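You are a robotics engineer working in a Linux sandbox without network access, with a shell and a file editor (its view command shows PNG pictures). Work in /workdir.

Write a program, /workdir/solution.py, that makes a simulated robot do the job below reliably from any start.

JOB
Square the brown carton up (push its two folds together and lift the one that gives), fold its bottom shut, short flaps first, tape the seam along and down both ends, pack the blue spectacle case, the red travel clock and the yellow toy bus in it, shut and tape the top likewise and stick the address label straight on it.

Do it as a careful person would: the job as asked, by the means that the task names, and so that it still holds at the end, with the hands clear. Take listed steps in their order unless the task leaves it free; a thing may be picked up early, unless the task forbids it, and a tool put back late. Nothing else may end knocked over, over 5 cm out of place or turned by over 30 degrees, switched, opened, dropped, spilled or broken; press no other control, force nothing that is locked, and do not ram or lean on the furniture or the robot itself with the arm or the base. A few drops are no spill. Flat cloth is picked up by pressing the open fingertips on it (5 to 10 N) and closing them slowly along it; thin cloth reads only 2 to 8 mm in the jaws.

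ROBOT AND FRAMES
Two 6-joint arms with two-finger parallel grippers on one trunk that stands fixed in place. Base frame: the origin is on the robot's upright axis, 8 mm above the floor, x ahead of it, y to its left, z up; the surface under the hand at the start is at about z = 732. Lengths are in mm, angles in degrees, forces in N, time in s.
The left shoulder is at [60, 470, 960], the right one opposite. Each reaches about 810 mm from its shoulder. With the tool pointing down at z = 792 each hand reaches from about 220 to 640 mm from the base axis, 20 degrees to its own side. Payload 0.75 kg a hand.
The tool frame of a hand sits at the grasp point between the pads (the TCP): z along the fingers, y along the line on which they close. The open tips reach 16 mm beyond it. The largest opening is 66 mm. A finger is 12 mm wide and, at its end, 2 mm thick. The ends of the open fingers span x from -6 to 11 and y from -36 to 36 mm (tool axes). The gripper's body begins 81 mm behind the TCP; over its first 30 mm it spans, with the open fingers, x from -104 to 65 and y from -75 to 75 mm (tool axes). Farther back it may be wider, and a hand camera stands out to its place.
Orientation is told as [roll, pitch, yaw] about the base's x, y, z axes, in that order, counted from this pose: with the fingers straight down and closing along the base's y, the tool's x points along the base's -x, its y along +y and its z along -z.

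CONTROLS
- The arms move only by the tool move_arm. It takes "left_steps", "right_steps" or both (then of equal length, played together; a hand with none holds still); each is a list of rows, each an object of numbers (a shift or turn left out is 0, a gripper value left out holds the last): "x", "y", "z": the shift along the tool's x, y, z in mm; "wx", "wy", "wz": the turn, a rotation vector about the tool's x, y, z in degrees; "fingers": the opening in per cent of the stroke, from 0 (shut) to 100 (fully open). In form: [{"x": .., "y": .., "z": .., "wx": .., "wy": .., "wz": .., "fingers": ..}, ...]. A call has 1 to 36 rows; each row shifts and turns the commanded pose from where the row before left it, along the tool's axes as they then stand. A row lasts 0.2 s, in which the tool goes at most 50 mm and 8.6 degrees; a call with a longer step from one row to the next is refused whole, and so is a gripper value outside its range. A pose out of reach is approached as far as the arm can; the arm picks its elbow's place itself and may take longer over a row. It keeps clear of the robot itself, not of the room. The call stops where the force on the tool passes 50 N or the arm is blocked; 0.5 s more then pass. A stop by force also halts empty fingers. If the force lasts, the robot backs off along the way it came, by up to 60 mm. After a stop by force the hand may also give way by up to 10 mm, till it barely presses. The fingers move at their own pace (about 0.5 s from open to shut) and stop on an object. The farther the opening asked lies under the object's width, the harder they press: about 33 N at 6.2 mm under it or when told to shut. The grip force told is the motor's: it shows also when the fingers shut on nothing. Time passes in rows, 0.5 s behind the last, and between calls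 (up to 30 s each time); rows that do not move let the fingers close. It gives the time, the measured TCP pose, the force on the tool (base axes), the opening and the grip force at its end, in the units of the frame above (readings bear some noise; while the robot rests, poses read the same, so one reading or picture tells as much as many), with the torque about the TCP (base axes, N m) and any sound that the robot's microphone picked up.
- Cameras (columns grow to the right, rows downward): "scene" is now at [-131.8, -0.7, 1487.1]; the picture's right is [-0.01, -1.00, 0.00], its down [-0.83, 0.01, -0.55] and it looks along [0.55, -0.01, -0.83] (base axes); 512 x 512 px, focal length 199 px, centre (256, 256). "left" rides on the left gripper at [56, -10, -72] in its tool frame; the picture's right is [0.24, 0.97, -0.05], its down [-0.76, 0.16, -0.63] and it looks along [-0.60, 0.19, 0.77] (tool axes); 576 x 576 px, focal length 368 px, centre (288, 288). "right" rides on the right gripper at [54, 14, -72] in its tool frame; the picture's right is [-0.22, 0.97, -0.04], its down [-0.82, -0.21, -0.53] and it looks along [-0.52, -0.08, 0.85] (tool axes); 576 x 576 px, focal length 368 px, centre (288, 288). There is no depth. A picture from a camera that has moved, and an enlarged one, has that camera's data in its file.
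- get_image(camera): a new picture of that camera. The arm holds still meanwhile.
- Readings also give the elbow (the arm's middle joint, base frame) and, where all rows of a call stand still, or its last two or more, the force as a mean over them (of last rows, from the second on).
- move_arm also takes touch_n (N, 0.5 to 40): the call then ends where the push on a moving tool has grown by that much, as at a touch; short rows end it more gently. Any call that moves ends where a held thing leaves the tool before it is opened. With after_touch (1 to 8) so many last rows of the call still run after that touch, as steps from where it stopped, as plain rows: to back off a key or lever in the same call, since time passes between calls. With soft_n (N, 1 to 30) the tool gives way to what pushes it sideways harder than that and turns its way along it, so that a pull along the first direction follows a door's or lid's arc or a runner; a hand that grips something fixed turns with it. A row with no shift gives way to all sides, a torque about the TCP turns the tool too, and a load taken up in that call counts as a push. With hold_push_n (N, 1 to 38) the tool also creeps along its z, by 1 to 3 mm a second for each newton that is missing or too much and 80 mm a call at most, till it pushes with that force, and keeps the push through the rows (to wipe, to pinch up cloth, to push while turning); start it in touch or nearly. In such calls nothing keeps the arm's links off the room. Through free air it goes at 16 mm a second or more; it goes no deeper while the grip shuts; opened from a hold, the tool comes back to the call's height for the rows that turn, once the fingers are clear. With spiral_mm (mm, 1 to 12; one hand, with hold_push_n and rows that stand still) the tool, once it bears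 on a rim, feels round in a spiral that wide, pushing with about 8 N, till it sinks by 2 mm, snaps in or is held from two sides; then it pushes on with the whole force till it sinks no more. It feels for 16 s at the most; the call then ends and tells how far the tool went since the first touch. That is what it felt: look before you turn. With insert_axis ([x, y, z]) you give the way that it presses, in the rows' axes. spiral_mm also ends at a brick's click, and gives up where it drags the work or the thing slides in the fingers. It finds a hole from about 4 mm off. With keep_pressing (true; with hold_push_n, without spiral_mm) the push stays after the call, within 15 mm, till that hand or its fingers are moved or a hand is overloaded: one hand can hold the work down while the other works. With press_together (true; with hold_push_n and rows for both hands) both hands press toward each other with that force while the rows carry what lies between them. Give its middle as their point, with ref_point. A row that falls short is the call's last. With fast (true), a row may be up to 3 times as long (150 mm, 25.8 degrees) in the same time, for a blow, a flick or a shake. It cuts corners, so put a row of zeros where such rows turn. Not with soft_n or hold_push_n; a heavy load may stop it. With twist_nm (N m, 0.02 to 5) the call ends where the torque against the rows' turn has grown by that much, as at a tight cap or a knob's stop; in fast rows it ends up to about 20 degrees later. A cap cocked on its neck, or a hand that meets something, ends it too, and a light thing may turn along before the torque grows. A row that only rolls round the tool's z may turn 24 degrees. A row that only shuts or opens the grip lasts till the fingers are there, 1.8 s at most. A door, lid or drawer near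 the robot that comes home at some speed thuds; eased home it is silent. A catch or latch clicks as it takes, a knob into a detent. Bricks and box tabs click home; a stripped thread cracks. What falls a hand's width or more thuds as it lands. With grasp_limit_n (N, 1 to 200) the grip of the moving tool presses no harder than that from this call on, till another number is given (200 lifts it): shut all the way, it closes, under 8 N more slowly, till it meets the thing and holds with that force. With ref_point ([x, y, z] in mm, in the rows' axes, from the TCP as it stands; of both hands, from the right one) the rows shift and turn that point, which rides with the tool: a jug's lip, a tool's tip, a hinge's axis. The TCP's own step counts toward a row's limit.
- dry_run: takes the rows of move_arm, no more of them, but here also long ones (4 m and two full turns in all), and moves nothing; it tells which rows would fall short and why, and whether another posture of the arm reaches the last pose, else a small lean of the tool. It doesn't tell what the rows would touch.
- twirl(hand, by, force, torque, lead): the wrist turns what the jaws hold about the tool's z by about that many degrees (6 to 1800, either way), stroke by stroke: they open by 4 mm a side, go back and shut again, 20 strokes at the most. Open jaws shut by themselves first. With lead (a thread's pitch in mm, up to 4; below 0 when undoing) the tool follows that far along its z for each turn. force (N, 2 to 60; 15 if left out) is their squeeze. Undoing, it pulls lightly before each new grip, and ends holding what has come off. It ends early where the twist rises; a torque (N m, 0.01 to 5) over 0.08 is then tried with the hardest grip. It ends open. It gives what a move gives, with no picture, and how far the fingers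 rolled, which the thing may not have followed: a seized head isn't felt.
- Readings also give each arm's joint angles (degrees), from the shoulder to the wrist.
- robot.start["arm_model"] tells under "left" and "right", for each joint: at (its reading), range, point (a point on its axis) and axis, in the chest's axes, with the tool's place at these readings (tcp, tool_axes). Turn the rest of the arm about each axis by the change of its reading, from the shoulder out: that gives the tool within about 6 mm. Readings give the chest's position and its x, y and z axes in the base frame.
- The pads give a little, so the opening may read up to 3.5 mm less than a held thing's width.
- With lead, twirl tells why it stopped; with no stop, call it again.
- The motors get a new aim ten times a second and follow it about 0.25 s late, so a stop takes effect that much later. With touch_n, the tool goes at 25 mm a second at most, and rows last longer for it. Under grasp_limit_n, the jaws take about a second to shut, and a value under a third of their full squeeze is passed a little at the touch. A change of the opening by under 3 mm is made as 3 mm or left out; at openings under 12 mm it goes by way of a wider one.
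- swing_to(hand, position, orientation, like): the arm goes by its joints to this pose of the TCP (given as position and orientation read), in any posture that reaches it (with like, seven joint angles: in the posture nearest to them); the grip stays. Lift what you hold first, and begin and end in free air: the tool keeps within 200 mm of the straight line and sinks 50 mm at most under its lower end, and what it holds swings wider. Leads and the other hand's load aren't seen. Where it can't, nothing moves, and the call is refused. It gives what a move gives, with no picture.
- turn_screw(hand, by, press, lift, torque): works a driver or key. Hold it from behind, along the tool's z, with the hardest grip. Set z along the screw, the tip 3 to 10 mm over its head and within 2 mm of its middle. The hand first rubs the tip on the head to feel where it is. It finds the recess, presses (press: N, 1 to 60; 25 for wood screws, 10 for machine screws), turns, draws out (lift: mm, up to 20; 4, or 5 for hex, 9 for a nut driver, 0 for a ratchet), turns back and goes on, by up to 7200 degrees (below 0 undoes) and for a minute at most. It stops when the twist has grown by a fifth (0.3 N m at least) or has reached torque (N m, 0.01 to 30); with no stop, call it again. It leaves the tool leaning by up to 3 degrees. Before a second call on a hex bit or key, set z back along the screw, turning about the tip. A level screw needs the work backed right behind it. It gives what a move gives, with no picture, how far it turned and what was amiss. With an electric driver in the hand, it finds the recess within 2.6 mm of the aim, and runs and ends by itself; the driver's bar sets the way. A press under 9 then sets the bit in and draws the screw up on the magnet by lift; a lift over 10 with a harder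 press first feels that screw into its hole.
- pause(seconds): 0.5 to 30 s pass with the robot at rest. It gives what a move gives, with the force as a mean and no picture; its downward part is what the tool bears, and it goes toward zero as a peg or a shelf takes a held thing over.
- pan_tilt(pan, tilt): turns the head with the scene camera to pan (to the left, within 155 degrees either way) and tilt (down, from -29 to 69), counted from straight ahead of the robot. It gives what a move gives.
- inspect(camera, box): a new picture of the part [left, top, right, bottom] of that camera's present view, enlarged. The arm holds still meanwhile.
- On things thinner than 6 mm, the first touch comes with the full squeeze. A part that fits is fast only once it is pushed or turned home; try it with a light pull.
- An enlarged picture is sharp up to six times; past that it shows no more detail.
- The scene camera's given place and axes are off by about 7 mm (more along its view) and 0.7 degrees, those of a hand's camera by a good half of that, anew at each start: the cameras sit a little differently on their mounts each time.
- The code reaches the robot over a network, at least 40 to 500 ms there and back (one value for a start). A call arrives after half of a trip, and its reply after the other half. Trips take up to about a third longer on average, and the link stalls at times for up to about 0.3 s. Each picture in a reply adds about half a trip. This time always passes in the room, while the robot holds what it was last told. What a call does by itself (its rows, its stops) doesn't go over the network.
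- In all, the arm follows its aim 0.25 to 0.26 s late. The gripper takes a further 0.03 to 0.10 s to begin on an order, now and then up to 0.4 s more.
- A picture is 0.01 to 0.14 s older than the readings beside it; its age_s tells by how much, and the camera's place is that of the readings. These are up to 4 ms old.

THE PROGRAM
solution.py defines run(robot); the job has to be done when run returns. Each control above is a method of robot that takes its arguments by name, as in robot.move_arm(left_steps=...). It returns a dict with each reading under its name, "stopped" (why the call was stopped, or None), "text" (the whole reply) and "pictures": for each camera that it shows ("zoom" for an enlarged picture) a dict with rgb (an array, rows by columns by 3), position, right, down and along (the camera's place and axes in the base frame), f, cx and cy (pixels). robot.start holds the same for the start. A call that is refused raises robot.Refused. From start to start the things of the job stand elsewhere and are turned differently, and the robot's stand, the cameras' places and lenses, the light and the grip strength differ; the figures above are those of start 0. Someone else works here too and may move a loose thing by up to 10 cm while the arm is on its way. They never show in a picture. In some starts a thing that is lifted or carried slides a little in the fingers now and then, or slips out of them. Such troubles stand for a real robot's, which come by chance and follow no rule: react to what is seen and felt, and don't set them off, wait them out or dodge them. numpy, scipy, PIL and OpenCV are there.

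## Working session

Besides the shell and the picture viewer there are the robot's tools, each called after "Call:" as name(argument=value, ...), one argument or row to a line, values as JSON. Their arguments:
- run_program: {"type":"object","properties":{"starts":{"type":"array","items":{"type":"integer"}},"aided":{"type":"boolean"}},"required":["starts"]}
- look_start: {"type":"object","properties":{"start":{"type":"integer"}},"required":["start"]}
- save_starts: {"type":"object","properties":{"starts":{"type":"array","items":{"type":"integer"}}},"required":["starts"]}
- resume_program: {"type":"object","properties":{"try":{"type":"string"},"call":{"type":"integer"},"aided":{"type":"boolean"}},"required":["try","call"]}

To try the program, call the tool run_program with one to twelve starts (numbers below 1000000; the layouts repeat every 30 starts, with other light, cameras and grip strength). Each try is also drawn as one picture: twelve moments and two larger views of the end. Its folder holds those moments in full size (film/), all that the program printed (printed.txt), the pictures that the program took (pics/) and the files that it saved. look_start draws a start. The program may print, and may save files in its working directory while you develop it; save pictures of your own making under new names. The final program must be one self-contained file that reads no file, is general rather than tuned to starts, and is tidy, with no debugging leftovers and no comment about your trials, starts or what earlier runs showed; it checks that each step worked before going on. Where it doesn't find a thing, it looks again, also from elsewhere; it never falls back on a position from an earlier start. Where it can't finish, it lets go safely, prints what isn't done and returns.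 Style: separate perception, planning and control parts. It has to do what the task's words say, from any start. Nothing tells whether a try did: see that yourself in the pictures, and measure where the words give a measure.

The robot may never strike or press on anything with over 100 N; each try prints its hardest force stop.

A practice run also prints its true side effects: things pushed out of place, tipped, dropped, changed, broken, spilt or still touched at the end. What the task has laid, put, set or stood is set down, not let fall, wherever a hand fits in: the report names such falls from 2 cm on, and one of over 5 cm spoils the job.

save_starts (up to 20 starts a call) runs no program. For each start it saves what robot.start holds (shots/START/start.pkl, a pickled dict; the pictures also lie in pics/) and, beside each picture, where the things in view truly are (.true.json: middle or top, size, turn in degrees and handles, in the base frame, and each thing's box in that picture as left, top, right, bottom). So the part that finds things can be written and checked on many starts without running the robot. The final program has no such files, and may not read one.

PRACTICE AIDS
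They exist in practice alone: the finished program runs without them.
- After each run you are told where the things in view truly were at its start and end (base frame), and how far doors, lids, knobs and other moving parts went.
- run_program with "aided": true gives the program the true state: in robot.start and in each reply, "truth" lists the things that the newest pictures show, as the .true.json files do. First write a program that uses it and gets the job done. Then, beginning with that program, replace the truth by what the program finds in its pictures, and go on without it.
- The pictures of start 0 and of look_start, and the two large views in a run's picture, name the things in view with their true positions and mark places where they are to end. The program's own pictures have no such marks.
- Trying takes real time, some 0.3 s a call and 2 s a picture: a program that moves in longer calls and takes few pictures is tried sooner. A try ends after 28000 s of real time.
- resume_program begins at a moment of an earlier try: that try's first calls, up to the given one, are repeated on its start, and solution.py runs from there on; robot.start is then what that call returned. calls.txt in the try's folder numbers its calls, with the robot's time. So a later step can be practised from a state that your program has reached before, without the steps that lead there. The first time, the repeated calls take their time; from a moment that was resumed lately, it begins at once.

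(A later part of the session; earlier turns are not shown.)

View /workdir/tmp/m.png

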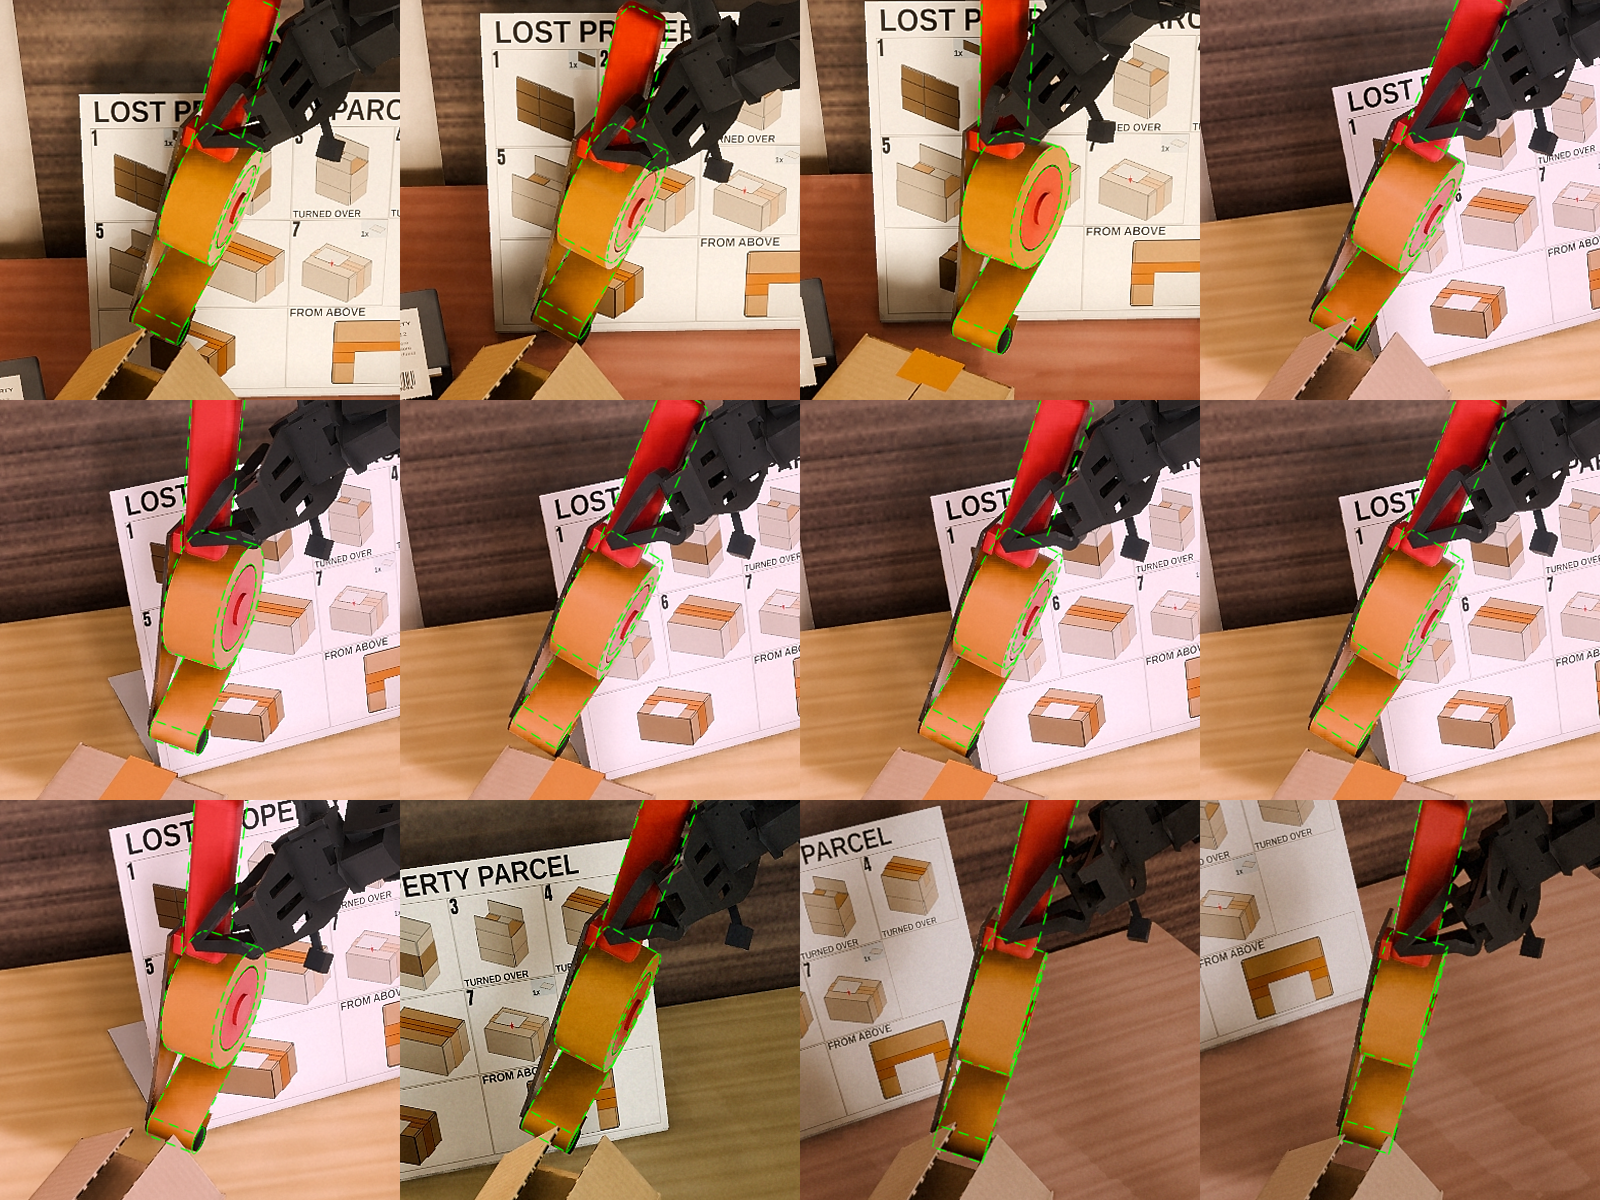

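```bash
cd /workdir && cat > tmp/e.py <<'E'
import sys; sys.path.insert(0,'/workdir/dev')
from sub import *
between('g_','    def look_at_carton','    def seam_is_taped','''    def _is_carton(self, edges, carton, guess):
        """A shut carton shows few edges. They will do if it is just where it is expected, or if its tape shows."""
        quality, length = edges.quality(carton.lines(edges.picture))
        expected = np.all(np.less(carton.base.gap(guess.base), (12, 6)))
        possible = Blocks(self.fixtures()).gaps(carton.outline()).min() > -20
        known = carton.shut and (expected or np.median(tape_contrast(edges.picture, carton, *SEAM)) > 0.2)
        return possible and quality > (0.05 if known else 0.17) and length > 450

    def look_at_carton(self, guess, shear=10, bend=0, shapes=()):
        """Find the carton near a guess, else farther from it; of several possible shapes, the one that fits best."""
        for reach, turn in ((119, 32), (252, 64)):
            picture = self.view(guess.middle, 160 + reach)
            edges = Edges(picture, guess.middle)
            edges.ignore(self._paper(picture, guess.middle))
            edges.ignore_grain()
            fits = sorted((match_carton(edges, shape, reach, turn, shear, 0) for shape in shapes),
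                          key=lambda fit: -edges.total(fit.lines(picture).counted_once(picture), 1))
            for fit in fits[:2] or [guess]:
                carton = match_carton(edges, fit, reach, turn, shear, 0 if fit.shut else bend)
                if self._is_carton(edges, carton, guess):
                    self.carton = carton
                    return carton
        return None

''')
sub('o_','''        gun = self.from_elsewhere(lambda: scene.look_at_gun(arm.pose @ gun_grasp().inverse()))
        if gun:
            self.gun_seat = gun.inverse() @ arm.pose
            arm.load = gun_load(self.gun_seat)
''','''        seen = self.from_elsewhere(self.see_gun_seat)
''')
sub('o_',"if not gun or slid or drooped:","if not seen or slid or drooped:")
sub('o_',"arm, scene, was_held = self.arms['right'], self.scene, 'right' in self.held","scene, was_held = self.scene, 'right' in self.held")
sub('o_','''    @persistent
    def wield_gun''','''    def see_gun_seat(self):
        arm = self.arms['right']
        gun = self.scene.look_at_gun(arm.pose @ gun_grasp().inverse())
        if gun:
            self.gun_seat = gun.inverse() @ arm.pose
            arm.load = gun_load(self.gun_seat)
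        return gun

    @persistent
    def wield_gun''')
between('r_','    def roll_along','    def cut_tape','''    def roll_along(self, stretches):
        """Go over a stretch again, and harder, if the roller has hardly borne.

        If no tape is heard to come off, the roller is first looked at and set on anew."""
        for stretch in stretches:
            self.rig.heard.clear()
            sunk, again = self.press_roller(stretch, 1.0), stretch[-2:]
            if 'rip' not in self.rig.heard:
                self.see_gun_seat()
                sunk = self.press_roller([track._replace(off=8) for track in again[::-1]] + again, 1.1)
            for allowed in (4, 14 if stretch[-1].normal else 4):
                if sunk > allowed:
                    sunk = self.press_roller(again, 1.1)

''')
sub('r_',"arm.pose.at(arm.load.contact)) > 40:","arm.pose.at(arm.load.contact)) > 55:")
E
python3 tmp/e.py; bash dev/s.sh 103_start15 get_ready | grep -v "set_down\|release\|^fits\|advance" | sed 's/np.float64//g' | cut -c1-170 | tail -50; cat src/p_job.py src/y_main.py
```

```text
#176 drag R [332,-271,786] sf[0,1,2] F[2,0,-2] w0
#177 t=346 view [349,-252,748] -125 0
  carton q=0.35 len=1982 [344,-250,746] yaw -124.8 corner 3.5 [0,0,0,0]
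#178 t=346 view [349,-252,748] -125 0
  carton q=0.33 len=1980 [345,-251,746] yaw -124.6 corner 2 [0,0,0,0]
room 0.81 [29,-10,30]
#180 drag R [333,-269,760] sf[-2,-2,-3] F[-4,-4,15] w0
#187 drag R [332,-269,785] sf[0,0,2] F[1,0,-1] w0
#188 t=368 view [350,-250,748] -125 0
  carton q=0.34 len=1995 [345,-247,746] yaw -124.9 corner 3.5 [0,0,0,0]
#189 t=368 view [350,-250,748] -125 0
  carton q=0.34 len=1980 [346,-248,746] yaw -124.4 corner 2 [0,0,0,0]
room 0.81 [28,8,29]
#191 drag R [333,-266,760] sf[-1,-1,-3] F[-13,-12,24] w0
#199 drag R [330,-256,785] sf[0,1,3] F[0,0,-1] w0
#200 t=390 view [351,-239,748] -129 0
  carton q=0.36 len=1858 [345,-236,746] yaw -128.8 corner 3.3 [0,0,0,0]
#201 t=390 view [351,-239,748] -129 0
  carton q=0.35 len=1859 [347,-237,746] yaw -128.8 corner 2 [0,0,0,0]
room 0.81 [33,-7,34]
#203 drag R [332,-256,760] sf[0,0,-3] F[-16,-13,28] w0
#212 drag R [333,-255,786] sf[-1,1,2] F[1,1,-1] w0
#213 t=413 view   
  carton q=0.34 len=1879 [345,-234,746] yaw -130.1 corner 3.5 [0,0,0,0]
#214 t=413 view   
  carton q=0.34 len=1869 [347,-235,746] yaw -130.1 corner 2 [0,0,0,0]
room 0.81 [34,10,35]
#216 drag R [331,-254,760] sf[1,0,-3] F[-16,-14,28] w0
#227 drag R [326,-238,786] sf[0,1,1] F[1,1,-1] w0
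#228 t=438 view   
  carton q=0.36 len=1951 [343,-219,746] yaw -136 corner 4.2 [0,0,0,0]
#229 t=438 view   
  carton q=0.36 len=1868 [345,-220,746] yaw -135.5 corner 2 [0,0,0,0]
room 0.4 [46,-9,36]
#231 drag R [328,-235,759] sf[0,-2,-3] F[-9,-7,17] w0
#240 drag R [337,-233,788] sf[-1,1,2] F[0,-1,-1] w0
#241 t=463 view   
  carton q=0.35 len=1949 [346,-215,746] yaw -137.9 corner 3.5 [0,0,0,0]
#242 t=463 view   
  carton q=0.35 len=1888 [347,-217,746] yaw -137.9 corner 2 [0,0,0,0]
room 0.4 [45,5,38]
#244 drag R [330,-231,759] sf[0,-2,-3] F[-10,-8,21] w0
#252 drag R [335,-217,786] sf[0,0,2] F[0,0,-1] w0
#253 t=485 view   
  carton q=0.35 len=1789 [352,-203,746] yaw -145.4 corner 3 [0,0,0,0]
#254 t=485 view   
  carton q=0.35 len=1759 [354,-204,746] yaw -145.6 corner 2 [0,0,0,0]
<run_path>.Cramped: there is no room for the hands

PRINT FAILED square_up #254 Cramped('there is no room for the hands')
class Squaring(GunHandling):
    """Opening the flat carton into a square tube."""

    undercut = 2.5      # how far under the right fold's crease the fingertips' edges take it

    def find_lying_carton(self):
        """Find the carton, however far it is open."""
        carton = self.find_carton(self.scene.carton, shear=90)
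        return self.find_carton(carton._replace(corner=FLAT), shear=0) if FLAT < carton.corner < 7 else carton

    def slide_flat_carton(self, place):
        """With both hands, or a part of the way with the right hand where the left cannot reach."""
        carton, boxes = self.scene.carton, self.scene.boxes()
        plans, other_hand = {}, []
        for side in SIDES:
            plans[side] = plan_drag(side, dragged_at(carton, side), dragged_at(place, side), boxes + other_hand)
            other_hand = [box for pose in plans[side].option or [] for box in hand_boxes(pose)]
        if plans['left'].slack < 0.5:
            place = carton._replace(base=carton.base.toward(place.base, 0.7))
            spots = [dragged_at(each, 'left').toward(dragged_at(each), 0.6) for each in (carton, place)]
            plans = {'right': plan_drag('right', *spots, boxes)}
        if not plans['right']:
            raise Trouble('the flat carton is out of reach')
        self.drag({side: plan.option for side, plan in plans.items()})
        self.scene.carton = place

    def make_room(self):
        """Bring the flat carton to where both hands can open it, with what is in the way put aside."""
        for _ in range(14):
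            carton = self.find_lying_carton()
            plan = plan_flat_place(self.scene)
            if plan.slack < 0.4 and not self.gun_is_out:
                better = plan_flat_place(self.scene.imagined(without=GUN))
                if better.slack > 1.5 * plan.slack:
                    self.lay_gun_aside(better.option[0].base.at((LENGTH + WIDTH) * EX))
                    continue
            place, in_the_way = plan.needed
            log('room', round(plan.slack, 2), f0([*(dragged_at(place).p - dragged_at(carton).p)[:2], place.base.yaw - carton.base.yaw]), *[k.name.split()[1] for k in in_the_way])
            if in_the_way:
                self.put_aside(in_the_way[0])
            elif place is not carton:
                self.slide_flat_carton(place)
            else:
                return carton
        return self.find_lying_carton()

    def press_folds(self, grips, carton, corners, force, down=0.0, step=10):
        """Lead the folds through some shapes of the carton while pushing them together.

        Till the carton is half open, the left fingertips also bear on the table."""
        goals = {side: [] for side in grips}
        for corner in corners:
            shape = carton._replace(corner=max(corner, carton.corner))
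            push = force * shape.tube.R @ unit(LENGTH * EX + WIDTH * shape.across)
            pushes = {'left': push * (1, 1, 0) - 8 * UP * (corner < HALF_OPEN), 'right': -push - down * UP}
            for side, grip in grips.items():
                goals[side].append(Goal(grip.pose(shape), None, pushes[side]))
        if not self.rig.move(step=step, rest=1, **goals):
            raise Mishap('the hands were stopped at the folds')

    def take_folds(self, grips, carton):
        """Feel for the table beside both folds, and slide the carton up against the left fingertips."""
        poses = {side: grip.pose(carton, 6, -6) for side, grip in grips.items()}
        self.rig.move(step=6, rest=1, **{side: [pose, Goal(pose, None, -4 * UP)] for side, pose in poses.items()})
        edges = {side: grip.edge(self.arms[side].pose) for side, grip in grips.items()}
        rises = {side: max(edges[side][2] - grip.edge(poses[side])[2], -3) for side, grip in grips.items()}
        if max(rises.values()) > 5:
            raise Mishap('a finger came down on the carton')
        left = grips['left']._replace(rise=rises['left'])
        right = grips['right']._replace(rise=rises['right'] - self.undercut if carton.corner < 7 else 0)
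        slid = carton._replace(base=carton.base @ upright(carton.base.local(edges['left'])[0], 0, 0, 0))
        height = right.pose(slid).p[2]
        for _ in range(3):
            self.rig.move(step=3, right=[right.pose(carton, 6), right.pose(slid, -2)])
            error = self.arms['right'].pose.p[2] - height
            log('height', round(error, 1))
            if abs(error) < 1:
                break
            right = right._replace(rise=right.rise - error)
        grips = {'left': left, 'right': right}
        self.press_folds(grips, slid, [FLAT], 8, step=4)
        return grips, slid

    def open_folds(self, grips, carton):
        """Push the folds together and lift the right one, harder and harder till it gives."""
        opened = carton._replace(corner=max(carton.corner, 42))
        for force in (13, 17, 21):
            self.press_folds(grips, carton, [13], force, step=6)
            self.press_folds(grips, carton, [opened.corner], 9)
            span = norm(np.subtract(*(grip.edge(self.arms[side].pose) for side, grip in grips.items())))
            excess = span - norm(LENGTH * EX + WIDTH * opened.across)
            log('span', force, round(excess, 1))
            if abs(excess) < 14:
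                return
            if excess < 0:
                break
        else:
            self.press_folds(grips, carton, [FLAT], 5)
        self.undercut = np.clip(self.undercut - 1.3 * np.sign(excess), 0, 5)
        ways = {side: self.arms[side].pose.shifted(-SIDES[side] * 6 * carton.base.R[:, 0]) for side in SIDES}
        self.rig.move(step=10, **{side: [pose.shifted(3 * UP), pose.shifted(60 * UP)] for side, pose in ways.items()})
        raise Mishap('the folds do not give' if excess > 0 else 'a fold has slipped off the fingertips')

    def overbend(self, grips, carton):
        """Carry the right fold on, far past square, since the creases spring back."""
        right = {'right': grips['right']}
        backed = {'left': BACKSTOP, **right}
        self.press_folds({'left': BACKSTOP._replace(lean=grips['left'].lean), **right}, carton, [HALF_OPEN], 7)
        carton = plan_bending_place(self.scene, carton, grips['right'], self.scene.boxes()).option or carton
        self.scene.carton = carton._replace(corner=80.0)
        self.press_folds(backed, carton, (HALF_OPEN, 75, PAST_SQUARE), 7, down=2)
        self.press_folds(backed, carton, [PAST_SQUARE], 5, down=14)
        self.rig.move(left=[BACKSTOP.pose(carton, *away) for away in ((5, 20), (20, 100), (110, 140))])
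        self.press_folds(right, carton, (105, 120, OVERBENT), 4, down=12)
        self.rig.move(step=10, right=[grips['right'].pose(carton._replace(corner=corner), 0, up)
                                      for corner, up in ((125, 0), (110, 0), (95, 3), (85, 10), (85, 70))])

    @persistent
    def square_up(self):
        planned = self.make_room()
        grips = plan_opening(planned, self.scene.boxes()).needed
        self.travel_both({side: Goal(grip.pose(planned, 12, 35), FOLD_WIDTHS[side]) for side, grip in grips.items()})
        carton = self.find_carton(planned, shear=0)
        self.check_unmoved(carton.base, planned.base)
        grips, carton = self.take_folds(grips, carton)
        self.open_folds(grips, carton)
        self.overbend(grips, carton)
        if self.find_lying_carton().corner < 70:
            raise Mishap('the carton does not stay square')


class Job(Labelling):
    """The steps of the job in their order."""

    STEPS = [('get_ready', 'finding the things'),
             ('square_up', 'squaring the carton up'),
             ('stand_up', 'standing it up'),
             ('shut_bottom', 'folding its bottom shut'),
             ('tape_bottom', 'taping the bottom'),
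             ('turn_over', 'turning it over'),
             ('spread_flaps', 'spreading its top flaps'),
             ('pack', 'packing the spectacle case, the toy bus and the travel clock'),
             ('shut_top', 'folding the top shut'),
             ('tape_top', 'taping the top'),
             ('stick_label', 'sticking the address label on')]

    shut_top = shut_bottom = Folding.fold_shut
    tape_top = tape_bottom = Taping.tape_seam

    def lower_loads(self):
        for side in list(self.held):
            arm = self.arms[side]
            self.rig.move(step=5, touch_n=8, **{side: arm.aim.shifted((self.scene.table - arm.tip[2]) * UP)})
            self.release(side, min(arm.width + 12, WIDEST))
            self.withdraw(side, 80)

    def let_go(self):
        """Put down what the hands hold and take them clear, as far as that can be done."""
        parking = [functools.partial(self.park, side) for side in SIDES]
        for action in [self.back_off, self.put_gun_down, self.lower_loads, self.back_off, *parking]:
            with contextlib.suppress(Trouble, self.rig.robot.Refused):
                action()


def run(robot):
    job = Job(robot)
    for done, (step, _) in enumerate(Job.STEPS):
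        try:
            getattr(job, step)()
        except (Trouble, robot.Refused) as trouble:
            if done:
                job.let_go()
            print(f'Stopped, since {trouble}. Not done: ' + '; '.join(text for _, text in Job.STEPS[done:]) + '.')
            return
    print('The parcel is packed, taped and labelled.')
```

```bash
cd /workdir && bash dev/s.sh 103_start15 get_ready | grep -v "set_down\|release\|^fits" | sed 's/np.float64//g' | cut -c1-150 | awk '/^#17[0-9]/{exit} {print}' | grep -v "view\|straddle\|grasp\|pick_up\|withdraw\|there" | head -90; bash dev/s.sh 103_start15 get_ready | sed -n '/^#203/,/^#212/p'; ls runs/103_start15/*.png | head -30 | xargs -n1 basename | tr '\n' ' '; sed -n '/^def opening_slacks/,/^def plan_drag/p;/^def dragged_at/,/^def plan_flat_place/p' src/i_plan_steps.py | head -90
```

```text
## 103_start15
== get_ready done #62 t=118
  carton q=0.30 len=1780 [272,-418,746] yaw -110.8 corner 2 [0,0,0,0]
room 0.86 [80,147,21] case
found spectacle case ([317,-74,763],60,(1.27))
found spectacle case ([405,175,763],-16,(1.26))
  carton q=0.30 len=1780 [271,-419,746] yaw -110.8 corner 2 [0,0,0,0]
room 0.86 [81,148,21]
#81 drag R [265,-441,757] sf[-2,0,-1] F[-5,-3,19] w0
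#82 advance R [265,-441,757] sf[-2,0,-1] F[-3,-2,21] w0
#83 advance R [265,-441,758] sf[-2,0,0] F[1,1,7] w0
#84 advance R [267,-436,757] sf[-1,3,0] F[-4,-5,18] w0
#85 advance R [270,-426,757] sf[-1,1,0] F[-2,-3,7] w0
#86 advance R [272,-418,757] sf[0,1,0] F[-4,-4,9] w0
#87 advance R [276,-410,757] sf[-1,1,0] F[-3,-3,8] w0
#88 advance R [280,-402,758] sf[-2,1,0] F[-3,-2,8] w0
#89 advance R [283,-394,757] sf[-2,1,0] F[-2,-4,10] w0
#90 advance R [286,-385,757] sf[-2,0,0] F[-3,-2,8] w0
#91 advance R [289,-377,757] sf[-2,0,0] F[-3,-4,8] w0
#92 advance R [292,-369,757] sf[-1,1,-1] F[-2,-4,9] w0
#93 advance R [296,-361,757] sf[-2,1,-1] F[-2,-4,13] w0
#94 advance R [298,-352,757] sf[-2,0,0] F[-2,-3,8] w0
#95 advance R [301,-345,757] sf[-2,1,0] F[-3,-4,11] w0
#96 advance R [304,-336,757] sf[-2,0,-1] F[-2,-3,5] w0
#97 advance R [304,-336,757] sf[-2,0,-1] F[-3,-3,10] w0
#98 advance R [304,-336,757] sf[-2,0,-1] F[-2,-2,9] w0
#99 drag R [302,-337,783] sf[2,1,2] F[0,0,-2] w0
  carton q=0.27 len=1619 [313,-312,746] yaw -116.6 corner 2.3 [0,0,0,0]
  carton q=0.27 len=1744 [314,-312,746] yaw -116.6 corner 2 [0,0,0,0]
room 0.86 [46,38,27]
#103 drag R [305,-334,760] sf[-2,0,-3] F[-5,-2,19] w0
#104 advance R [306,-333,760] sf[-3,-1,-4] F[-6,-3,20] w0
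#105 advance R [306,-333,760] sf[-2,-1,-3] F[1,0,5] w0
#106 advance R [307,-333,760] sf[-3,-1,-3] F[0,1,9] w0
#107 advance R [308,-330,760] sf[-2,2,-3] F[-3,-6,22] w0
#108 advance R [309,-323,760] sf[-1,1,-2] F[-2,-3,10] w0
#109 advance R [311,-317,760] sf[-1,0,-2] F[-2,-4,12] w0
#110 advance R [313,-311,760] sf[-1,0,-2] F[-3,-3,11] w0
#111 advance R [317,-305,760] sf[-2,0,-2] F[-3,-4,10] w0
#112 advance R [317,-305,760] sf[-2,0,-2] F[-2,-3,11] w0
#113 advance R [317,-305,760] sf[-2,0,-2] F[-4,-4,10] w0
#114 drag R [316,-305,786] sf[1,0,2] F[0,0,0] w0
  carton q=0.31 len=1798 [327,-282,746] yaw -116.5 corner 2.8 [0,0,0,0]
  carton q=0.30 len=1795 [327,-282,746] yaw -116.3 corner 2 [0,0,0,0]
room 0.81 [36,29,21]
#118 drag R [318,-303,760] sf[-2,-1,-4] F[-5,-4,16] w0
#119 advance R [319,-302,760] sf[-3,-2,-4] F[-1,-1,15] w0
#120 advance R [320,-302,760] sf[-3,-2,-3] F[-2,0,9] w0
#121 advance R [320,-301,760] sf[-2,3,-3] F[-4,-6,20] w0
#122 advance R [321,-293,760] sf[-1,1,-2] F[-2,-3,13] w0
#123 advance R [323,-287,760] sf[-1,0,-2] F[-2,-4,11] w0
#124 advance R [325,-281,760] sf[-1,0,-2] F[-5,-6,13] w0
#125 advance R [326,-281,760] sf[-2,0,-2] F[-3,-6,10] w0
#126 advance R [326,-281,760] sf[-2,0,-2] F[-3,-5,10] w0
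#127 drag R [327,-281,786] sf[-1,0,2] F[0,0,-1] w0
  carton q=0.32 len=1942 [338,-257,746] yaw -117.4 corner 3 [0,0,0,0]
  carton q=0.32 len=1950 [339,-257,746] yaw -117.1 corner 2 [0,0,0,0]
room 0.81 [25,3,22]
#131 drag R [329,-279,760] sf[-1,0,-3] F[-11,-8,21] w0
#132 advance R [330,-278,760] sf[-2,0,-3] F[-9,-7,23] w0
#133 advance R [330,-278,760] sf[-2,0,-2] F[-3,-1,8] w0
#134 advance R [331,-278,760] sf[-3,2,-3] F[-4,-6,11] w0
#135 advance R [330,-275,760] sf[-2,1,-2] F[-1,-5,10] w0
#136 advance R [330,-275,760] sf[-2,1,-2] F[-2,-5,11] w0
#137 advance R [330,-275,760] sf[-2,1,-2] F[-3,-5,10] w0
#138 drag R [331,-275,786] sf[-1,1,2] F[2,1,-2] w0
  carton q=0.33 len=2008 [341,-253,746] yaw -120.1 corner 3.2 [0,0,0,0]
  carton q=0.32 len=2014 [342,-254,746] yaw -119.9 corner 2 [0,0,0,0]
room 0.81 [26,-3,25]
#142 drag R [332,-275,760] sf[-1,0,-3] F[-11,-9,22] w0
#143 advance R [332,-275,760] sf[-1,0,-3] F[-5,-4,19] w0
#144 advance R [332,-275,760] sf[-1,0,-3] F[-3,-3,10] w0
#145 advance R [333,-273,760] sf[-3,-1,-3] F[1,-1,6] w0
#146 advance R [332,-272,760] sf[-4,0,-3] F[2,-1,9] w0
#147 advance R [332,-272,760] sf[-4,0,-3] F[-2,-1,8] w0
#148 advance R [332,-272,760] sf[-3,-1,-3] F[1,-3,12] w0
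#149 drag R [332,-273,786] sf[0,1,2] F[0,0,-1] w0
  carton q=0.32 len=2023 [344,-251,746] yaw -122.1 corner 3.4 [0,0,0,0]
  carton q=0.32 len=2000 [346,-252,746] yaw -122.1 corner 2 [0,0,0,0]
room 0.81 [25,-6,27]
#153 drag R [334,-272,760] sf[-1,0,-3] F[-12,-10,22] w0
#154 advance R [334,-272,759] sf[-2,0,-3] F[-6,-5,19] w0
#155 advance R [335,-272,760] sf[-2,0,-2] F[-5,-2,11] w0
#156 advance R [334,-272,760] sf[-3,-1,-2] F[-2,-1,6] w0
#157 advance R [334,-272,760] sf[-5,-1,-3] F[2,0,6] w0
#158 advance R [333,-272,760] sf[-4,-1,-3] F[1,-1,7] w0
#159 advance R [333,-272,760] sf[-4,-1,-4] F[2,-2,10] w0
#160 drag R [333,-273,786] sf[1,1,2] F[0,0,-1] w0
  carton q=0.34 len=2009 [346,-249,746] yaw -123.6 corner 3.8 [0,0,0,0]
  carton q=0.32 len=2025 [348,-250,746] yaw -123.1 corner 2 [0,0,0,0]
#203 drag R [332,-256,760] sf[0,0,-3] F[-16,-13,28] w0
#204 advance R [332,-256,760] sf[0,0,-3] F[-10,-9,28] w0
#205 advance R [331,-256,760] sf[0,0,-2] F[-4,-2,6] w0
#206 advance R [334,-256,760] sf[-3,0,-3] F[-1,-1,2] w0
#207 advance R [335,-256,760] sf[-3,0,-3] F[-1,-1,12] w0
#208 advance R [334,-256,760] sf[-5,1,-3] F[0,-3,10] w0
#209 advance R [333,-255,760] sf[-5,0,-3] F[3,-1,6] w0
#210 advance R [332,-255,760] sf[-4,-1,-3] F[2,-1,8] w0
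#211 advance R [332,-254,760] sf[-4,-1,-3] F[3,-2,12] w0
#212 drag R [333,-255,786] sf[-1,1,2] F[1,1,-1] w0
film.png p006_survey.png p007_genexpr.png p008_genexpr.png p011_raw.png p014_raw.png p017_raw.png p020_raw.png p023_raw.png p026_raw.png p029_raw.png p060_survey.png p061_genexpr.png p062_genexpr.png p063_look_at_carton.png p064_look.png p066_is_gone.png p078_look.png p079_look_at_carton.png p100_look_at_carton.png p101_look_at_carton.png p115_look_at_carton.png p116_look_at_carton.png p128_look_at_carton.png p129_look_at_carton.png p139_look_at_carton.png p140_look_at_carton.png p150_look_at_carton.png p151_look_at_carton.png p161_look_at_carton.png def dragged_at(carton, side='right'):
    return carton.base @ upright(30 if side == 'left' else LENGTH - 15, 0, 10 if side == 'left' else 13, 0)


def plan_drag(side, start, end, boxes):
    """Poses for a hand that comes down on something, slides it from frame to frame under its fingertips and rises."""
    radial = heading((start.p + end.p) / 2 - Kinematics(side).shoulder)
    spots = [start.p + 30 * UP, *np.linspace(start.p, end.p, 4), end.p + 25 * UP]
    return Room(side, boxes, 0).choose([tip_pose(spot, tool_axes(radial - SIDES[side] * turn, lean, roll)) for spot in spots]
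                                       for lean, turn, roll in around((20, 30, 10, 40, 50), (30, 0, -30), (0, 60, -60)))


def item_grasp(thing, lean, cant=0.0):
    """The tool's pose, in an item's frame, that takes it across its width."""
    axes = rot_x(cant) @ tool_axes(0, lean)
    height = max({CASE: 12.0, BUS: 20.0, CLOCK: 6.0}[thing.kind], 3 + 35 * abs(sin(cant)) + 5 * abs(sin(lean)))
    return tip_pose(height * UP + 9 * axes[:, 2] * (1, 1, 0), axes)


def room_for_item(scene, thing):
    return Room('left', scene.boxes(but=[thing.kind]) + [scene.carton.box, scene.top(12)])


def is_under_label(scene, thing):
    return scene.overhang.distance(thing.outline() + 60 * UP).min() < 2


def plan_item_grasp(scene, thing):
    """Any grasp, in the item's frame, with which the left hand can pick it up."""
    if is_under_label(scene, thing):
        return Choice(None, 0.0)
    room = room_for_item(scene, thing)
    grasps = (thing.pose.inverse() @ alike.pose @ item_grasp(thing, *tilt)
              for tilt in around(either_way(40, 10), either_way(10, 10)) for alike in thing.turns())
    return best_of(grasps, lambda grasp: room.slack(from_above(thing.pose @ grasp), 6))


def resting_slacks(scene, thing, gap):
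    """What has to hold for a thing to lie on the table, apart from the rest and in view."""
    blocks, points = Blocks(scene.boxes(but=[thing.key]) + [scene.carton.box]), thing.outline()
    yield scene.edge_distance(points).min() / 30 - 0.5
    yield blocks.gaps(points).min() / gap - 0.6
    yield blocks.hide(EYE, points).mean() < 0.2


def plan_aside(scene, thing, then=None):
    """A grasp for the left hand, and a place for the item that is away from the work and free, also in a later scene."""
    grasp = plan_item_grasp(scene, thing)
    if not grasp:
        return grasp
    room, later = room_for_item(scene, thing), room_for_item(then or scene, thing)

    def slacks(moved):
        yield from resting_slacks(scene, moved, 25)
        yield room.slack(from_above(moved.pose @ grasp.option))
        yield max(later.slack(from_above(alike.pose @ item_grasp(thing, 25))) for alike in moved.turns())

    places = sorted(scene.places((380, 300), 200, 25), key=lambda place: norm(place[:2] - (360, 330)))
    moved = best_of((thing._replace(pose=upright(*place, thing.pose.yaw + turn))
                     for place in places for turn in either_way(75, 25)), least(slacks))
    return moved and Choice((grasp.option, moved.option.pose), min(grasp.slack, moved.slack))


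def plan_pull(scene, thing, side='left', graspable=None):
    """Where a thing that cannot be picked up is to be slid, and a hand's poses for that."""
    boxes, part = scene.boxes(but=[thing.key]) + [scene.carton.box], thing.boxes()[0]
    blocks, points = Blocks(boxes), thing.outline()
    top = part.pose @ upright(*(part.low + part.high)[:2] / 2, part.high[2], 0)
    needed = np.minimum(blocks.gaps(points) - 2, 10)

    def slacks(shift):
        yield from resting_slacks(scene, thing._replace(pose=thing.pose.shifted(shift)), 15)
        yield all((blocks.gaps(points + share * shift) >= needed).all() for share in (0.2, 0.4, 0.6, 0.8))
        yield plan_drag(side, top, top.shifted(shift), boxes).slack
        short = thing._replace(pose=thing.pose.shifted(shift - 12 * unit(shift)))
        yield graspable(short) if graspable else plan_item_grasp(scene, short).slack

    shift = best_of((rot_z(way) @ EX * far for far in (60, 100, 140, 190) for way in range(0, 360, 20)), least(slacks))
    return shift and shift._replace(option=(thing._replace(pose=thing.pose.shifted(shift.option)),
                                            plan_drag(side, top, top.shifted(shift.option), boxes).option))
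```

```bash
cd /workdir && sed -n 1,162p src/i_plan_steps.py; python3 dev/mont.py 3 500 runs/103_start15/p063_*.png runs/103_start15/p128_*.png runs/103_start15/p254_*.png; for d in runs/091_start* runs/103_start*; do echo -n "${d#runs/}: "; grep "^room" $d/log.txt | cut -c6- | tr -d ' ' | tr '\n' ' ' | cut -c1-200; echo; done
```

```text
# ======================================================================================
# Planning: where the hands go in each step
# ======================================================================================

PARKED = {'left': tip_pose((250, 440, 1030), tool_axes(0, 10)),
          'right': tip_pose((270, -530, 1110), tool_axes(-15, 30))}
# Fingertips (x, y, z, facing, lean, roll) of the left and the right hand as they are shown to the camera.
SHOWN = [((400, 120, 880, 120, 20, 120), (360, -180, 880, 90, 20, 130)),
         ((330, 90, 880, 180, 20, 170), (320, -370, 880, 90, 20, 140)),
         ((300, -80, 880, -90, 40, -130), (300, -480, 880, 60, 40, 130)),
         ((250, 50, 1000, -150, 60, -170), (320, -200, 1000, 120, 20, 150)),
         ((390, 140, 880, -120, 40, -150), (250, -80, 1000, 90, 60, 140)),
         ((240, 190, 1000, -90, 20, -130), (350, -90, 880, 90, 40, 130)),
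         ((300, 250, 880, -90, 40, -140), (260, -130, 1000, -120, 20, -120)),
         ((300, -60, 880, -90, 40, -130), (310, -510, 880, -120, 0, -70))]


def choose_place(scene, options, slacks):
    """The first good place for the carton, and the items that have to be put aside for it.

    slacks(place, boxes) yields what has to hold. The first option is where the carton is, for which less will do."""
    def best(places, but):
        slack = least(functools.partial(slacks, boxes=scene.boxes(but)))
        return best_of(places, lambda place: slack(place) / (0.35 if place is options[0] else 0.8))

    free = best(options, ITEMS)
    if not free:
        return free
    as_it_is = best(options, ())
    if as_it_is.slack < min(free.slack, 0.8):
        in_the_way = [thing for thing in scene.lying(ITEMS)
                      if best([free.option], set(ITEMS) - {thing.kind}).slack < min(free.slack, 1)]
        later = scene.imagined(as_it_is.option)
        if not as_it_is or all(plan_aside(scene, thing) or not plan_item_grasp(later, thing) for thing in in_the_way):
            return free._replace(option=(free.option, [thing.kind for thing in in_the_way]))
    return as_it_is._replace(option=(as_it_is.option, []))


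def from_above(pose):
    return [pose.shifted(65 * UP), pose.shifted(30 * UP), pose]


def plan_touch(scene, side, near):
    """A pose with the shut fingers on a free spot of the table."""
    places = scene.places(near, 200, 25)
    places = places[scene.edge_distance(places) > 50]
    room = Room(side, scene.boxes() + [scene.carton.box], 0)
    return room.choose(([tip_pose(place, tool_axes(-45 * SIDES[side], 5))]
                        for place in sorted(places, key=lambda place: norm(place[:2] - near))), 35)


def plan_peek(scene, side, spot):
    """A pose from which a hand's camera sees a spot on the table that is hidden from the head's."""
    room = Room(side, scene.boxes() + [scene.carton.box, scene.top(-60)])
    axes = (tool_axes(-SIDES[side] * facing, lean) for facing, lean in around((105, 135, 75, 45), (-10, 5, -25)))
    return room.choose(([Pose(spot - each @ IN_SIGHT, each)] for each in axes), 30)


class FoldGrip(namedtuple('FoldGrip', 'side lean roll rise', defaults=[0.0])):
    """The upper edges of the fingertips, set into one of the lying carton's two folds or a little higher."""

    def edge(self, tool):
        return tool.at((8.2 if self.roll else -1.7, 0, TIP[2]))

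    def pose(self, carton, back=0.0, up=0.0):
        """The tool's pose at the fold, or back and up from it; never lower than with the fingertips on the table."""
        sign = SIDES[self.side]
        spot = carton.tube.at(-sign * (LENGTH * EX + WIDTH * carton.across) / 2) + carton.base.R @ (-sign * back, 0, up)
        spot[2] = max(spot[2], carton.base.p[2] + 10 * sin(self.lean)) + self.rise
        straightened = np.interp(carton.corner, (HALF_OPEN, PAST_SQUARE), (0, 17 * (sign < 0)))
        axes = tool_axes(carton.base.yaw + 90 - 90 * sign, self.lean - straightened, self.roll)
        return Pose(spot - self.edge(Pose(np.zeros(3), axes)), axes)


FOLD_GRIPS = {'left': [FoldGrip('left', lean, 0) for lean in (27, 25, 30)],
              'right': [FoldGrip('right', 20, 180), FoldGrip('right', 28, 0), FoldGrip('right', 15, 180)]}
FOLD_WIDTHS = {'left': 14, 'right': 44}
BACKSTOP = FoldGrip('left', 40, 0, 6)
HALF_OPEN, PAST_SQUARE, OVERBENT = 60.0, 91.0, 135.0


def plan_opening(carton, boxes):
    """How each hand takes its fold of the lying carton."""
    shapes = [carton._replace(corner=corner) for corner in (carton.corner, 35, HALF_OPEN)]
    grips, slack = {}, 1.0
    for side, options in FOLD_GRIPS.items():
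        room = Room(side, boxes, FOLD_WIDTHS[side])
        choice = best_of(options, lambda grip: room.slack([grip.pose(carton, 10), *map(grip.pose, shapes)]))
        if not choice:
            return choice
        grips[side], slack = choice.option, min(slack, choice.slack)
    return Choice(grips, min(slack, Blocks([ROBOT_PLATE]).gaps(shapes[1].outline()).min() / 20 - 0.4))


@functools.lru_cache(maxsize=None)
def sites(table):
    """Places for the standing carton within reach of both hands, the best first."""
    near = around(either_way(75, 15), either_way(80, 20), either_way(15, 5))
    far = around(either_way(80, 20), (0, -110, 110, -140, 150, 190, 230), (0, -15, -30, -45))
    return [upright(395 + x, y - 90, table, yaw - 44) for x, y, yaw in near + far]


def plan_lift_by_flap(carton, site, boxes):
    """Poses in which the right hand nears the carton's upper or back flap, pinches it, lifts it and stands it on a site."""
    def way(turn, tilt, roll):
        def pinch(shape, tilt=0):
            hinge = shape.hinge(BACK)
            return tip_pose(hinge.at((0, -2 - tilt / 4, 26)), hinge.R @ rot_x(tilt) @ tool_axes(0, 0, roll) @ rot_y(turn))

        grasp, down = pinch(carton, tilt), pinch(carton._replace(base=site, lying=False))
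        return [grasp.shifted(carton.tube.R @ (0, 0, 60)), grasp, pinch(carton, min(tilt, 10)).shifted(lift * UP),
                down.shifted(36 * UP), down]

    tilts, lift = ((25, 35), 130) if carton.lying else ((0,), 36)
    return Room('right', boxes, 50).choose(way(*values) for values in around(either_way(45, 15), tilts, (0, 180)))


def plan_bending_place(scene, carton, right, boxes):
    """The carton moved to where there is room to bend it past square and to pick it up."""
    rooms = {side: Room(side, boxes, FOLD_WIDTHS[side]) for side in SIDES}
    site = upright(385, -125, scene.table, -42)

    def slacks(moved):
        shapes = [moved._replace(corner=corner) for corner in (HALF_OPEN, PAST_SQUARE, OVERBENT)]
        yield rooms['left'].slack([BACKSTOP.pose(moved)])
        yield scene.edge_distance(moved.middle) / 50 - 1.2
        yield rooms['left'].blocks.gaps(np.vstack([shape.outline() for shape in shapes])).min() / 12
        yield rooms['right'].slack([right.pose(shape) for shape in shapes])
        yield plan_lift_by_flap(shapes[1], site, boxes).slack

    return best_of((carton._replace(base=carton.base @ upright(x, y, 0, turn)) for x, y, turn in
                    around((0, 30, 60, 90), either_way(25, 25), either_way(12, 12))), least(slacks))


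def plan_flat_place(scene):
    """Where the flat carton can be opened, as near as may be to where it lies."""
    carton, start = scene.carton, dragged_at(scene.carton)
    points = start.local(carton.outline())

    def slacks(moved, boxes):
        blocks = Blocks(boxes)
        yield Kinematics('left').margin(Kinematics('left').inverse(FOLD_GRIPS['left'][-1].pose(moved))) / 12
        yield scene.edge_distance(moved.base.at([(0, 0, 0), (LENGTH + WIDTH, 0, 0)])).min() / 40 - 1.5
        needed = np.minimum(blocks.gaps(start.at(points)) - 3, 7)
        yield all((blocks.gaps(start.toward(dragged_at(moved), share).at(points)) >= needed - brushing).all()
                  for share, brushing in ((1, 0), (0.5, 10), (0.75, 10), (0.25, 10)))
        opening = plan_opening(moved, boxes)
        yield opening.slack - 0.1
        yield plan_bending_place(scene, moved, opening.option['right'], boxes).slack

    options = [carton._replace(base=upright(x, y, scene.table, yaw))
               for x, y, yaw in grid(range(300, 460, 20), range(-180, 130, 20), range(-110, -45, 5))]
    options.sort(key=lambda moved: np.dot(start.gap(dragged_at(moved)), (1, 3)))
    return choose_place(scene, [carton] + options, slacks)


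DRAG_PUSH = 10.0


def dragged_at(carton, side='right'):
    return carton.base @ upright(30 if side == 'left' else LENGTH - 15, 0, 10 if side == 'left' else 13, 0)

091_start1: 0.73[0,37,-3] 0.68[0,0,0] 

091_start10: 1.08[3,7,4] 1.08[3,7,3] 1.08[3,6,3] 1.08[3,6,3] 1.08[3,6,4] 1.08[2,5,3] 1.08[2,6,3] 1.08[2,5,3] 1.08[2,5,3] 1.08[1,4,3] 1.08[2,4,3] 1.08[1,4,3] 1.08[1,3,2] 1.08[1,3,2] 

091_start13: 0.64[-11,15,9] 0.89[-1,4,7]bus 0.89[-1,4,7] 2.06[0,0,0] 

091_start14: 2.44[0,0,0]bus 2.42[0,0,0] 2.19[0,0,0] 

091_start15: 0.86[80,147,21]case 0.86[80,148,21] 0.86[40,42,20] 0.81[30,31,14] 0.81[18,6,14] 1.6[0,0,0] 

091_start16: 0.65[-7,-3,23]bus 0.65[-8,-3,23] 0.63[-15,-21,13] 1.43[0,0,0] 

091_start17: 2.11[0,0,0] 

091_start2: 1.12[-13,6,-1] 2.57[0,0,0] 

091_start4: 0.85[-22,-8,48]bus 0.85[-22,-8,48] 1.43[0,0,0] 

091_start5: 2.37[0,0,0] 2.47[0,0,0]bus 

091_start7: 2.54[0,0,0] 

091_start8: 1.51[0,0,0] 

103_start1: 0.73[0,36,-2] 0.9[0,0,0] 

103_start15: 0.86[80,147,21]case 0.86[81,148,21] 0.86[46,38,27] 0.81[36,29,21] 0.81[25,3,22] 0.81[26,-3,25] 0.81[25,-6,27] 0.81[25,-9,28] 0.81[29,-10,30] 0.81[28,8,29] 0.81[33,-7,34] 0.81[34,10,35] 0.4[46,-9,36] 0

103_start18: 0.82[-34,4,1] 1.87[0,0,0] 

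103_start19: 0.74[0,0,0]bus 0.77[0,0,0] 

103_start20: 0.81[18,-3,16] 1.86[0,0,0] 

103_start23: 0.88[5,-18,30] 1.12[-10,-29,24] 2.57[0,0,0] 

103_start24: 0.91[-12,22,21]casebus 0.91[-12,22,21]bus 0.91[-12,22,21] 1.12[-7,3,20] 2.42[0,0,0] 

103_start25: 0.91[11,-4,12] 0.81[13,-21,5] 1.21[0,0,0] 

103_start27: 0.97[7,16,1]bus 0.97[6,16,1] 1.92[0,0,0] 

103_start28: 0.93[-15,-9,11] 2.11[0,0,0] 

103_start29: 0.44[-75,-5,1] 1.37[0,0,0] 

103_start9: 1.12[2,24,0] 2.1[0,0,0] 
```

View /workdir/tmp/m.png

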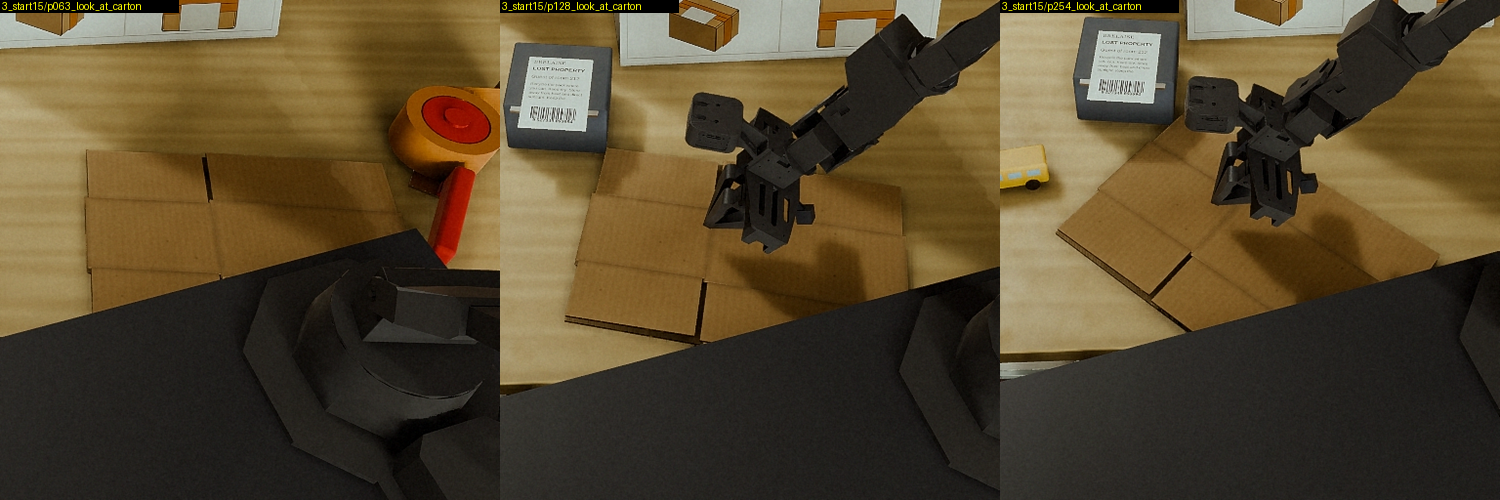

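```bash
cd /workdir && cat > tmp/e.py <<'E'
import sys; sys.path.insert(0,'/workdir/dev')
from sub import *
between('p_','    def slide_flat_carton','    def make_room','''    def slide_flat_carton(self, place):
        """With both hands. Where the left cannot reach, the right draws the carton along by its left end, or shifts it."""
        carton, boxes = self.scene.carton, self.scene.boxes()
        spots = {side: [dragged_at(each, side) for each in (carton, place)] for side in SIDES}
        plans, other_hand = {}, []
        for side in SIDES:
            plans[side] = plan_drag(side, *spots[side], boxes + other_hand)
            other_hand = [box for pose in plans[side].option or [] for box in hand_boxes(pose)]
        if plans['left'].slack < 0.5 or not plans['right']:
            by_end = Pose.gap(*spots['left'])[0] > 0.5 * Pose.gap(*spots['right'])[0]
            plans = {'right': by_end and plan_drag('right', *spots['left'], boxes)
                     or plan_drag('right', *spots['right'], boxes)}
        if not plans['right']:
            raise Trouble('the flat carton is out of reach')
        self.drag({side: plan.option for side, plan in plans.items()})
        self.scene.carton = place

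''')
E
python3 tmp/e.py; grep -n "by_end" src/*.py | head -2; cd dev; OMP_NUM_THREADS=1 SAY=site python3 sim.py square_up: all 2>&1 | cut -c1-220 | tail -50; cd ..; python3 build.py :
```

```text
src/p_job.py:20:            by_end = Pose.gap(*spots['left'])[0] > 0.5 * Pose.gap(*spots['right'])[0]
src/p_job.py:21:            plans = {'right': by_end and plan_drag('right', *spots['left'], boxes)
0 8s sim857 [395, -90, -44] site [380, -110, -44] site [319, -17, -44] site [395, -90, -44]  
1 14s sim999 [350, -150, -39] site [365, -150, -44] bus bus site [365, -150, -44] site [296, -51, -49] site [350, -130, -49] site [350, -150, -39]  
2 13s sim930 [410, -130, -44] site [395, -110, -39] bus site [395, -110, -39] site [471, -163, 136] site [395, -90, -44] site [410, -130, -44]  
3 17s sim968 [365, -170, -44] site [380, -110, -44] site [319, -17, -44] site [380, -110, -44] site [365, -170, -44]  
4 10s sim930 [395, -90, -44] site [380, -110, -44] site [319, -17, -44] site [395, -90, -44]  HIT left feeder square_up>make_room>slide_flat_carton>drag>advance; HIT left label square_up>make_room>slide_flat_carton>drag>
5 20s sim939 [350, -150, -39] site [365, -110, -44] bus bus site [365, -110, -44] site [319, -17, -44] site [395, -90, -44] site [350, -150, -39]  
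6 10s sim846 [425, -90, -44] site [425, -130, -39] site [486, -163, 136] site [425, -90, -44]  
7 8s sim852 [395, -90, -44] site [410, -130, -44] site [471, -163, 136] site [395, -90, -44]  
8 11s sim860 [425, -90, -44] site [410, -130, -44] clock site [410, -130, -44] site [486, -163, 136] site [425, -90, -44]  
9 33s sim1049 [335, -230, -44] site [350, -90, -39] bus clock case bus clock site [335, -170, -39] case clock site [335, -170, -39] clock site [350, -90, -39] site [289, -37, -44] site [350, -110, -49] site [335, -230, -
10 10s sim913 [395, -90, -44] site [380, -110, -44] bus bus site [380, -110, -44] site [319, -17, -44] site [395, -90, -44]  
11 13s sim979 [350, -110, -49] site [365, -130, -49] site [326, -51, -49] site [350, -110, -49]  
12 8s sim865 [395, -90, -44] site [365, -90, -44] site [319, -17, -44] site [395, -90, -44]  
13 9s sim916 [395, -90, -44] site [380, -110, -44] bus bus site [380, -110, -44] site [334, -17, -44] site [395, -90, -44]  
14 7s sim878 [395, -90, -44] site [380, -110, -44] site [471, -163, 136] site [395, -90, -44]  
15 30s sim975 [335, -150, -54] site [350, -90, -44] bus site [350, -90, -44] site [296, -11, -49] site [335, -110, -49] site [335, -150, -54]  
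16 15s sim1012 [395, -90, -44] site [395, -130, -44] clock site [395, -130, -44] site [471, -163, 136] site [395, -90, -44]  
17 11s sim951 [395, -130, -44] site [365, -110, -44] site [319, -17, -44] site [395, -90, -44] site [395, -130, -44]  
18 24s sim1105 [415, -230, -44] site [350, -130, -44] site [296, -31, -49] site [365, -110, -49] site [415, -230, -44]  
19 10s sim923 [395, -90, -44] site [380, -110, -44] site [319, -17, -44] site [395, -90, -44]  
20 14s sim924 [425, -90, -44] site [425, -130, -39] case site [425, -130, -39] site [486, -163, 136] site [425, -90, -44]  
21 12s sim1015 [350, -130, -49] site [365, -150, -49] site [289, -57, -44] site [350, -130, -49]  
22 10s sim984 [395, -90, -44] site [365, -90, -44] site [319, -17, -44] site [395, -90, -44]  HIT left plate pack>pack_item>put_aside>pull_nearer>drag>advance
23 10s sim916 [395, -90, -44] site [365, -110, -44] bus bus site [365, -110, -44] site [319, -17, -44] site [395, -90, -44]  
24 15s sim943 [425, -90, -44] site [410, -130, -49] bus bus site [410, -130, -49] site [486, -163, 136] case case site [486, -163, 136] site [425, -90, -44]  
25 8s sim889 [395, -90, -44] site [380, -110, -44] site [319, -17, -44] site [395, -90, -44]  
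26 13s sim952 [365, -110, -39] site [380, -130, -44] site [304, -37, -44] site [365, -110, -39] case site [365, -110, -39]  
27 8s sim898 [395, -90, -44] site [380, -110, -44] site [319, -17, -44] site [395, -90, -44]  
28 8s sim892 [395, -90, -44] site [395, -110, -39] site [471, -163, 136] site [395, -90, -44]  
29 10s sim950 [395, -90, -44] site [380, -110, -44] clock site [380, -110, -44] site [319, -17, -44] site [395, -90, -44]  
```

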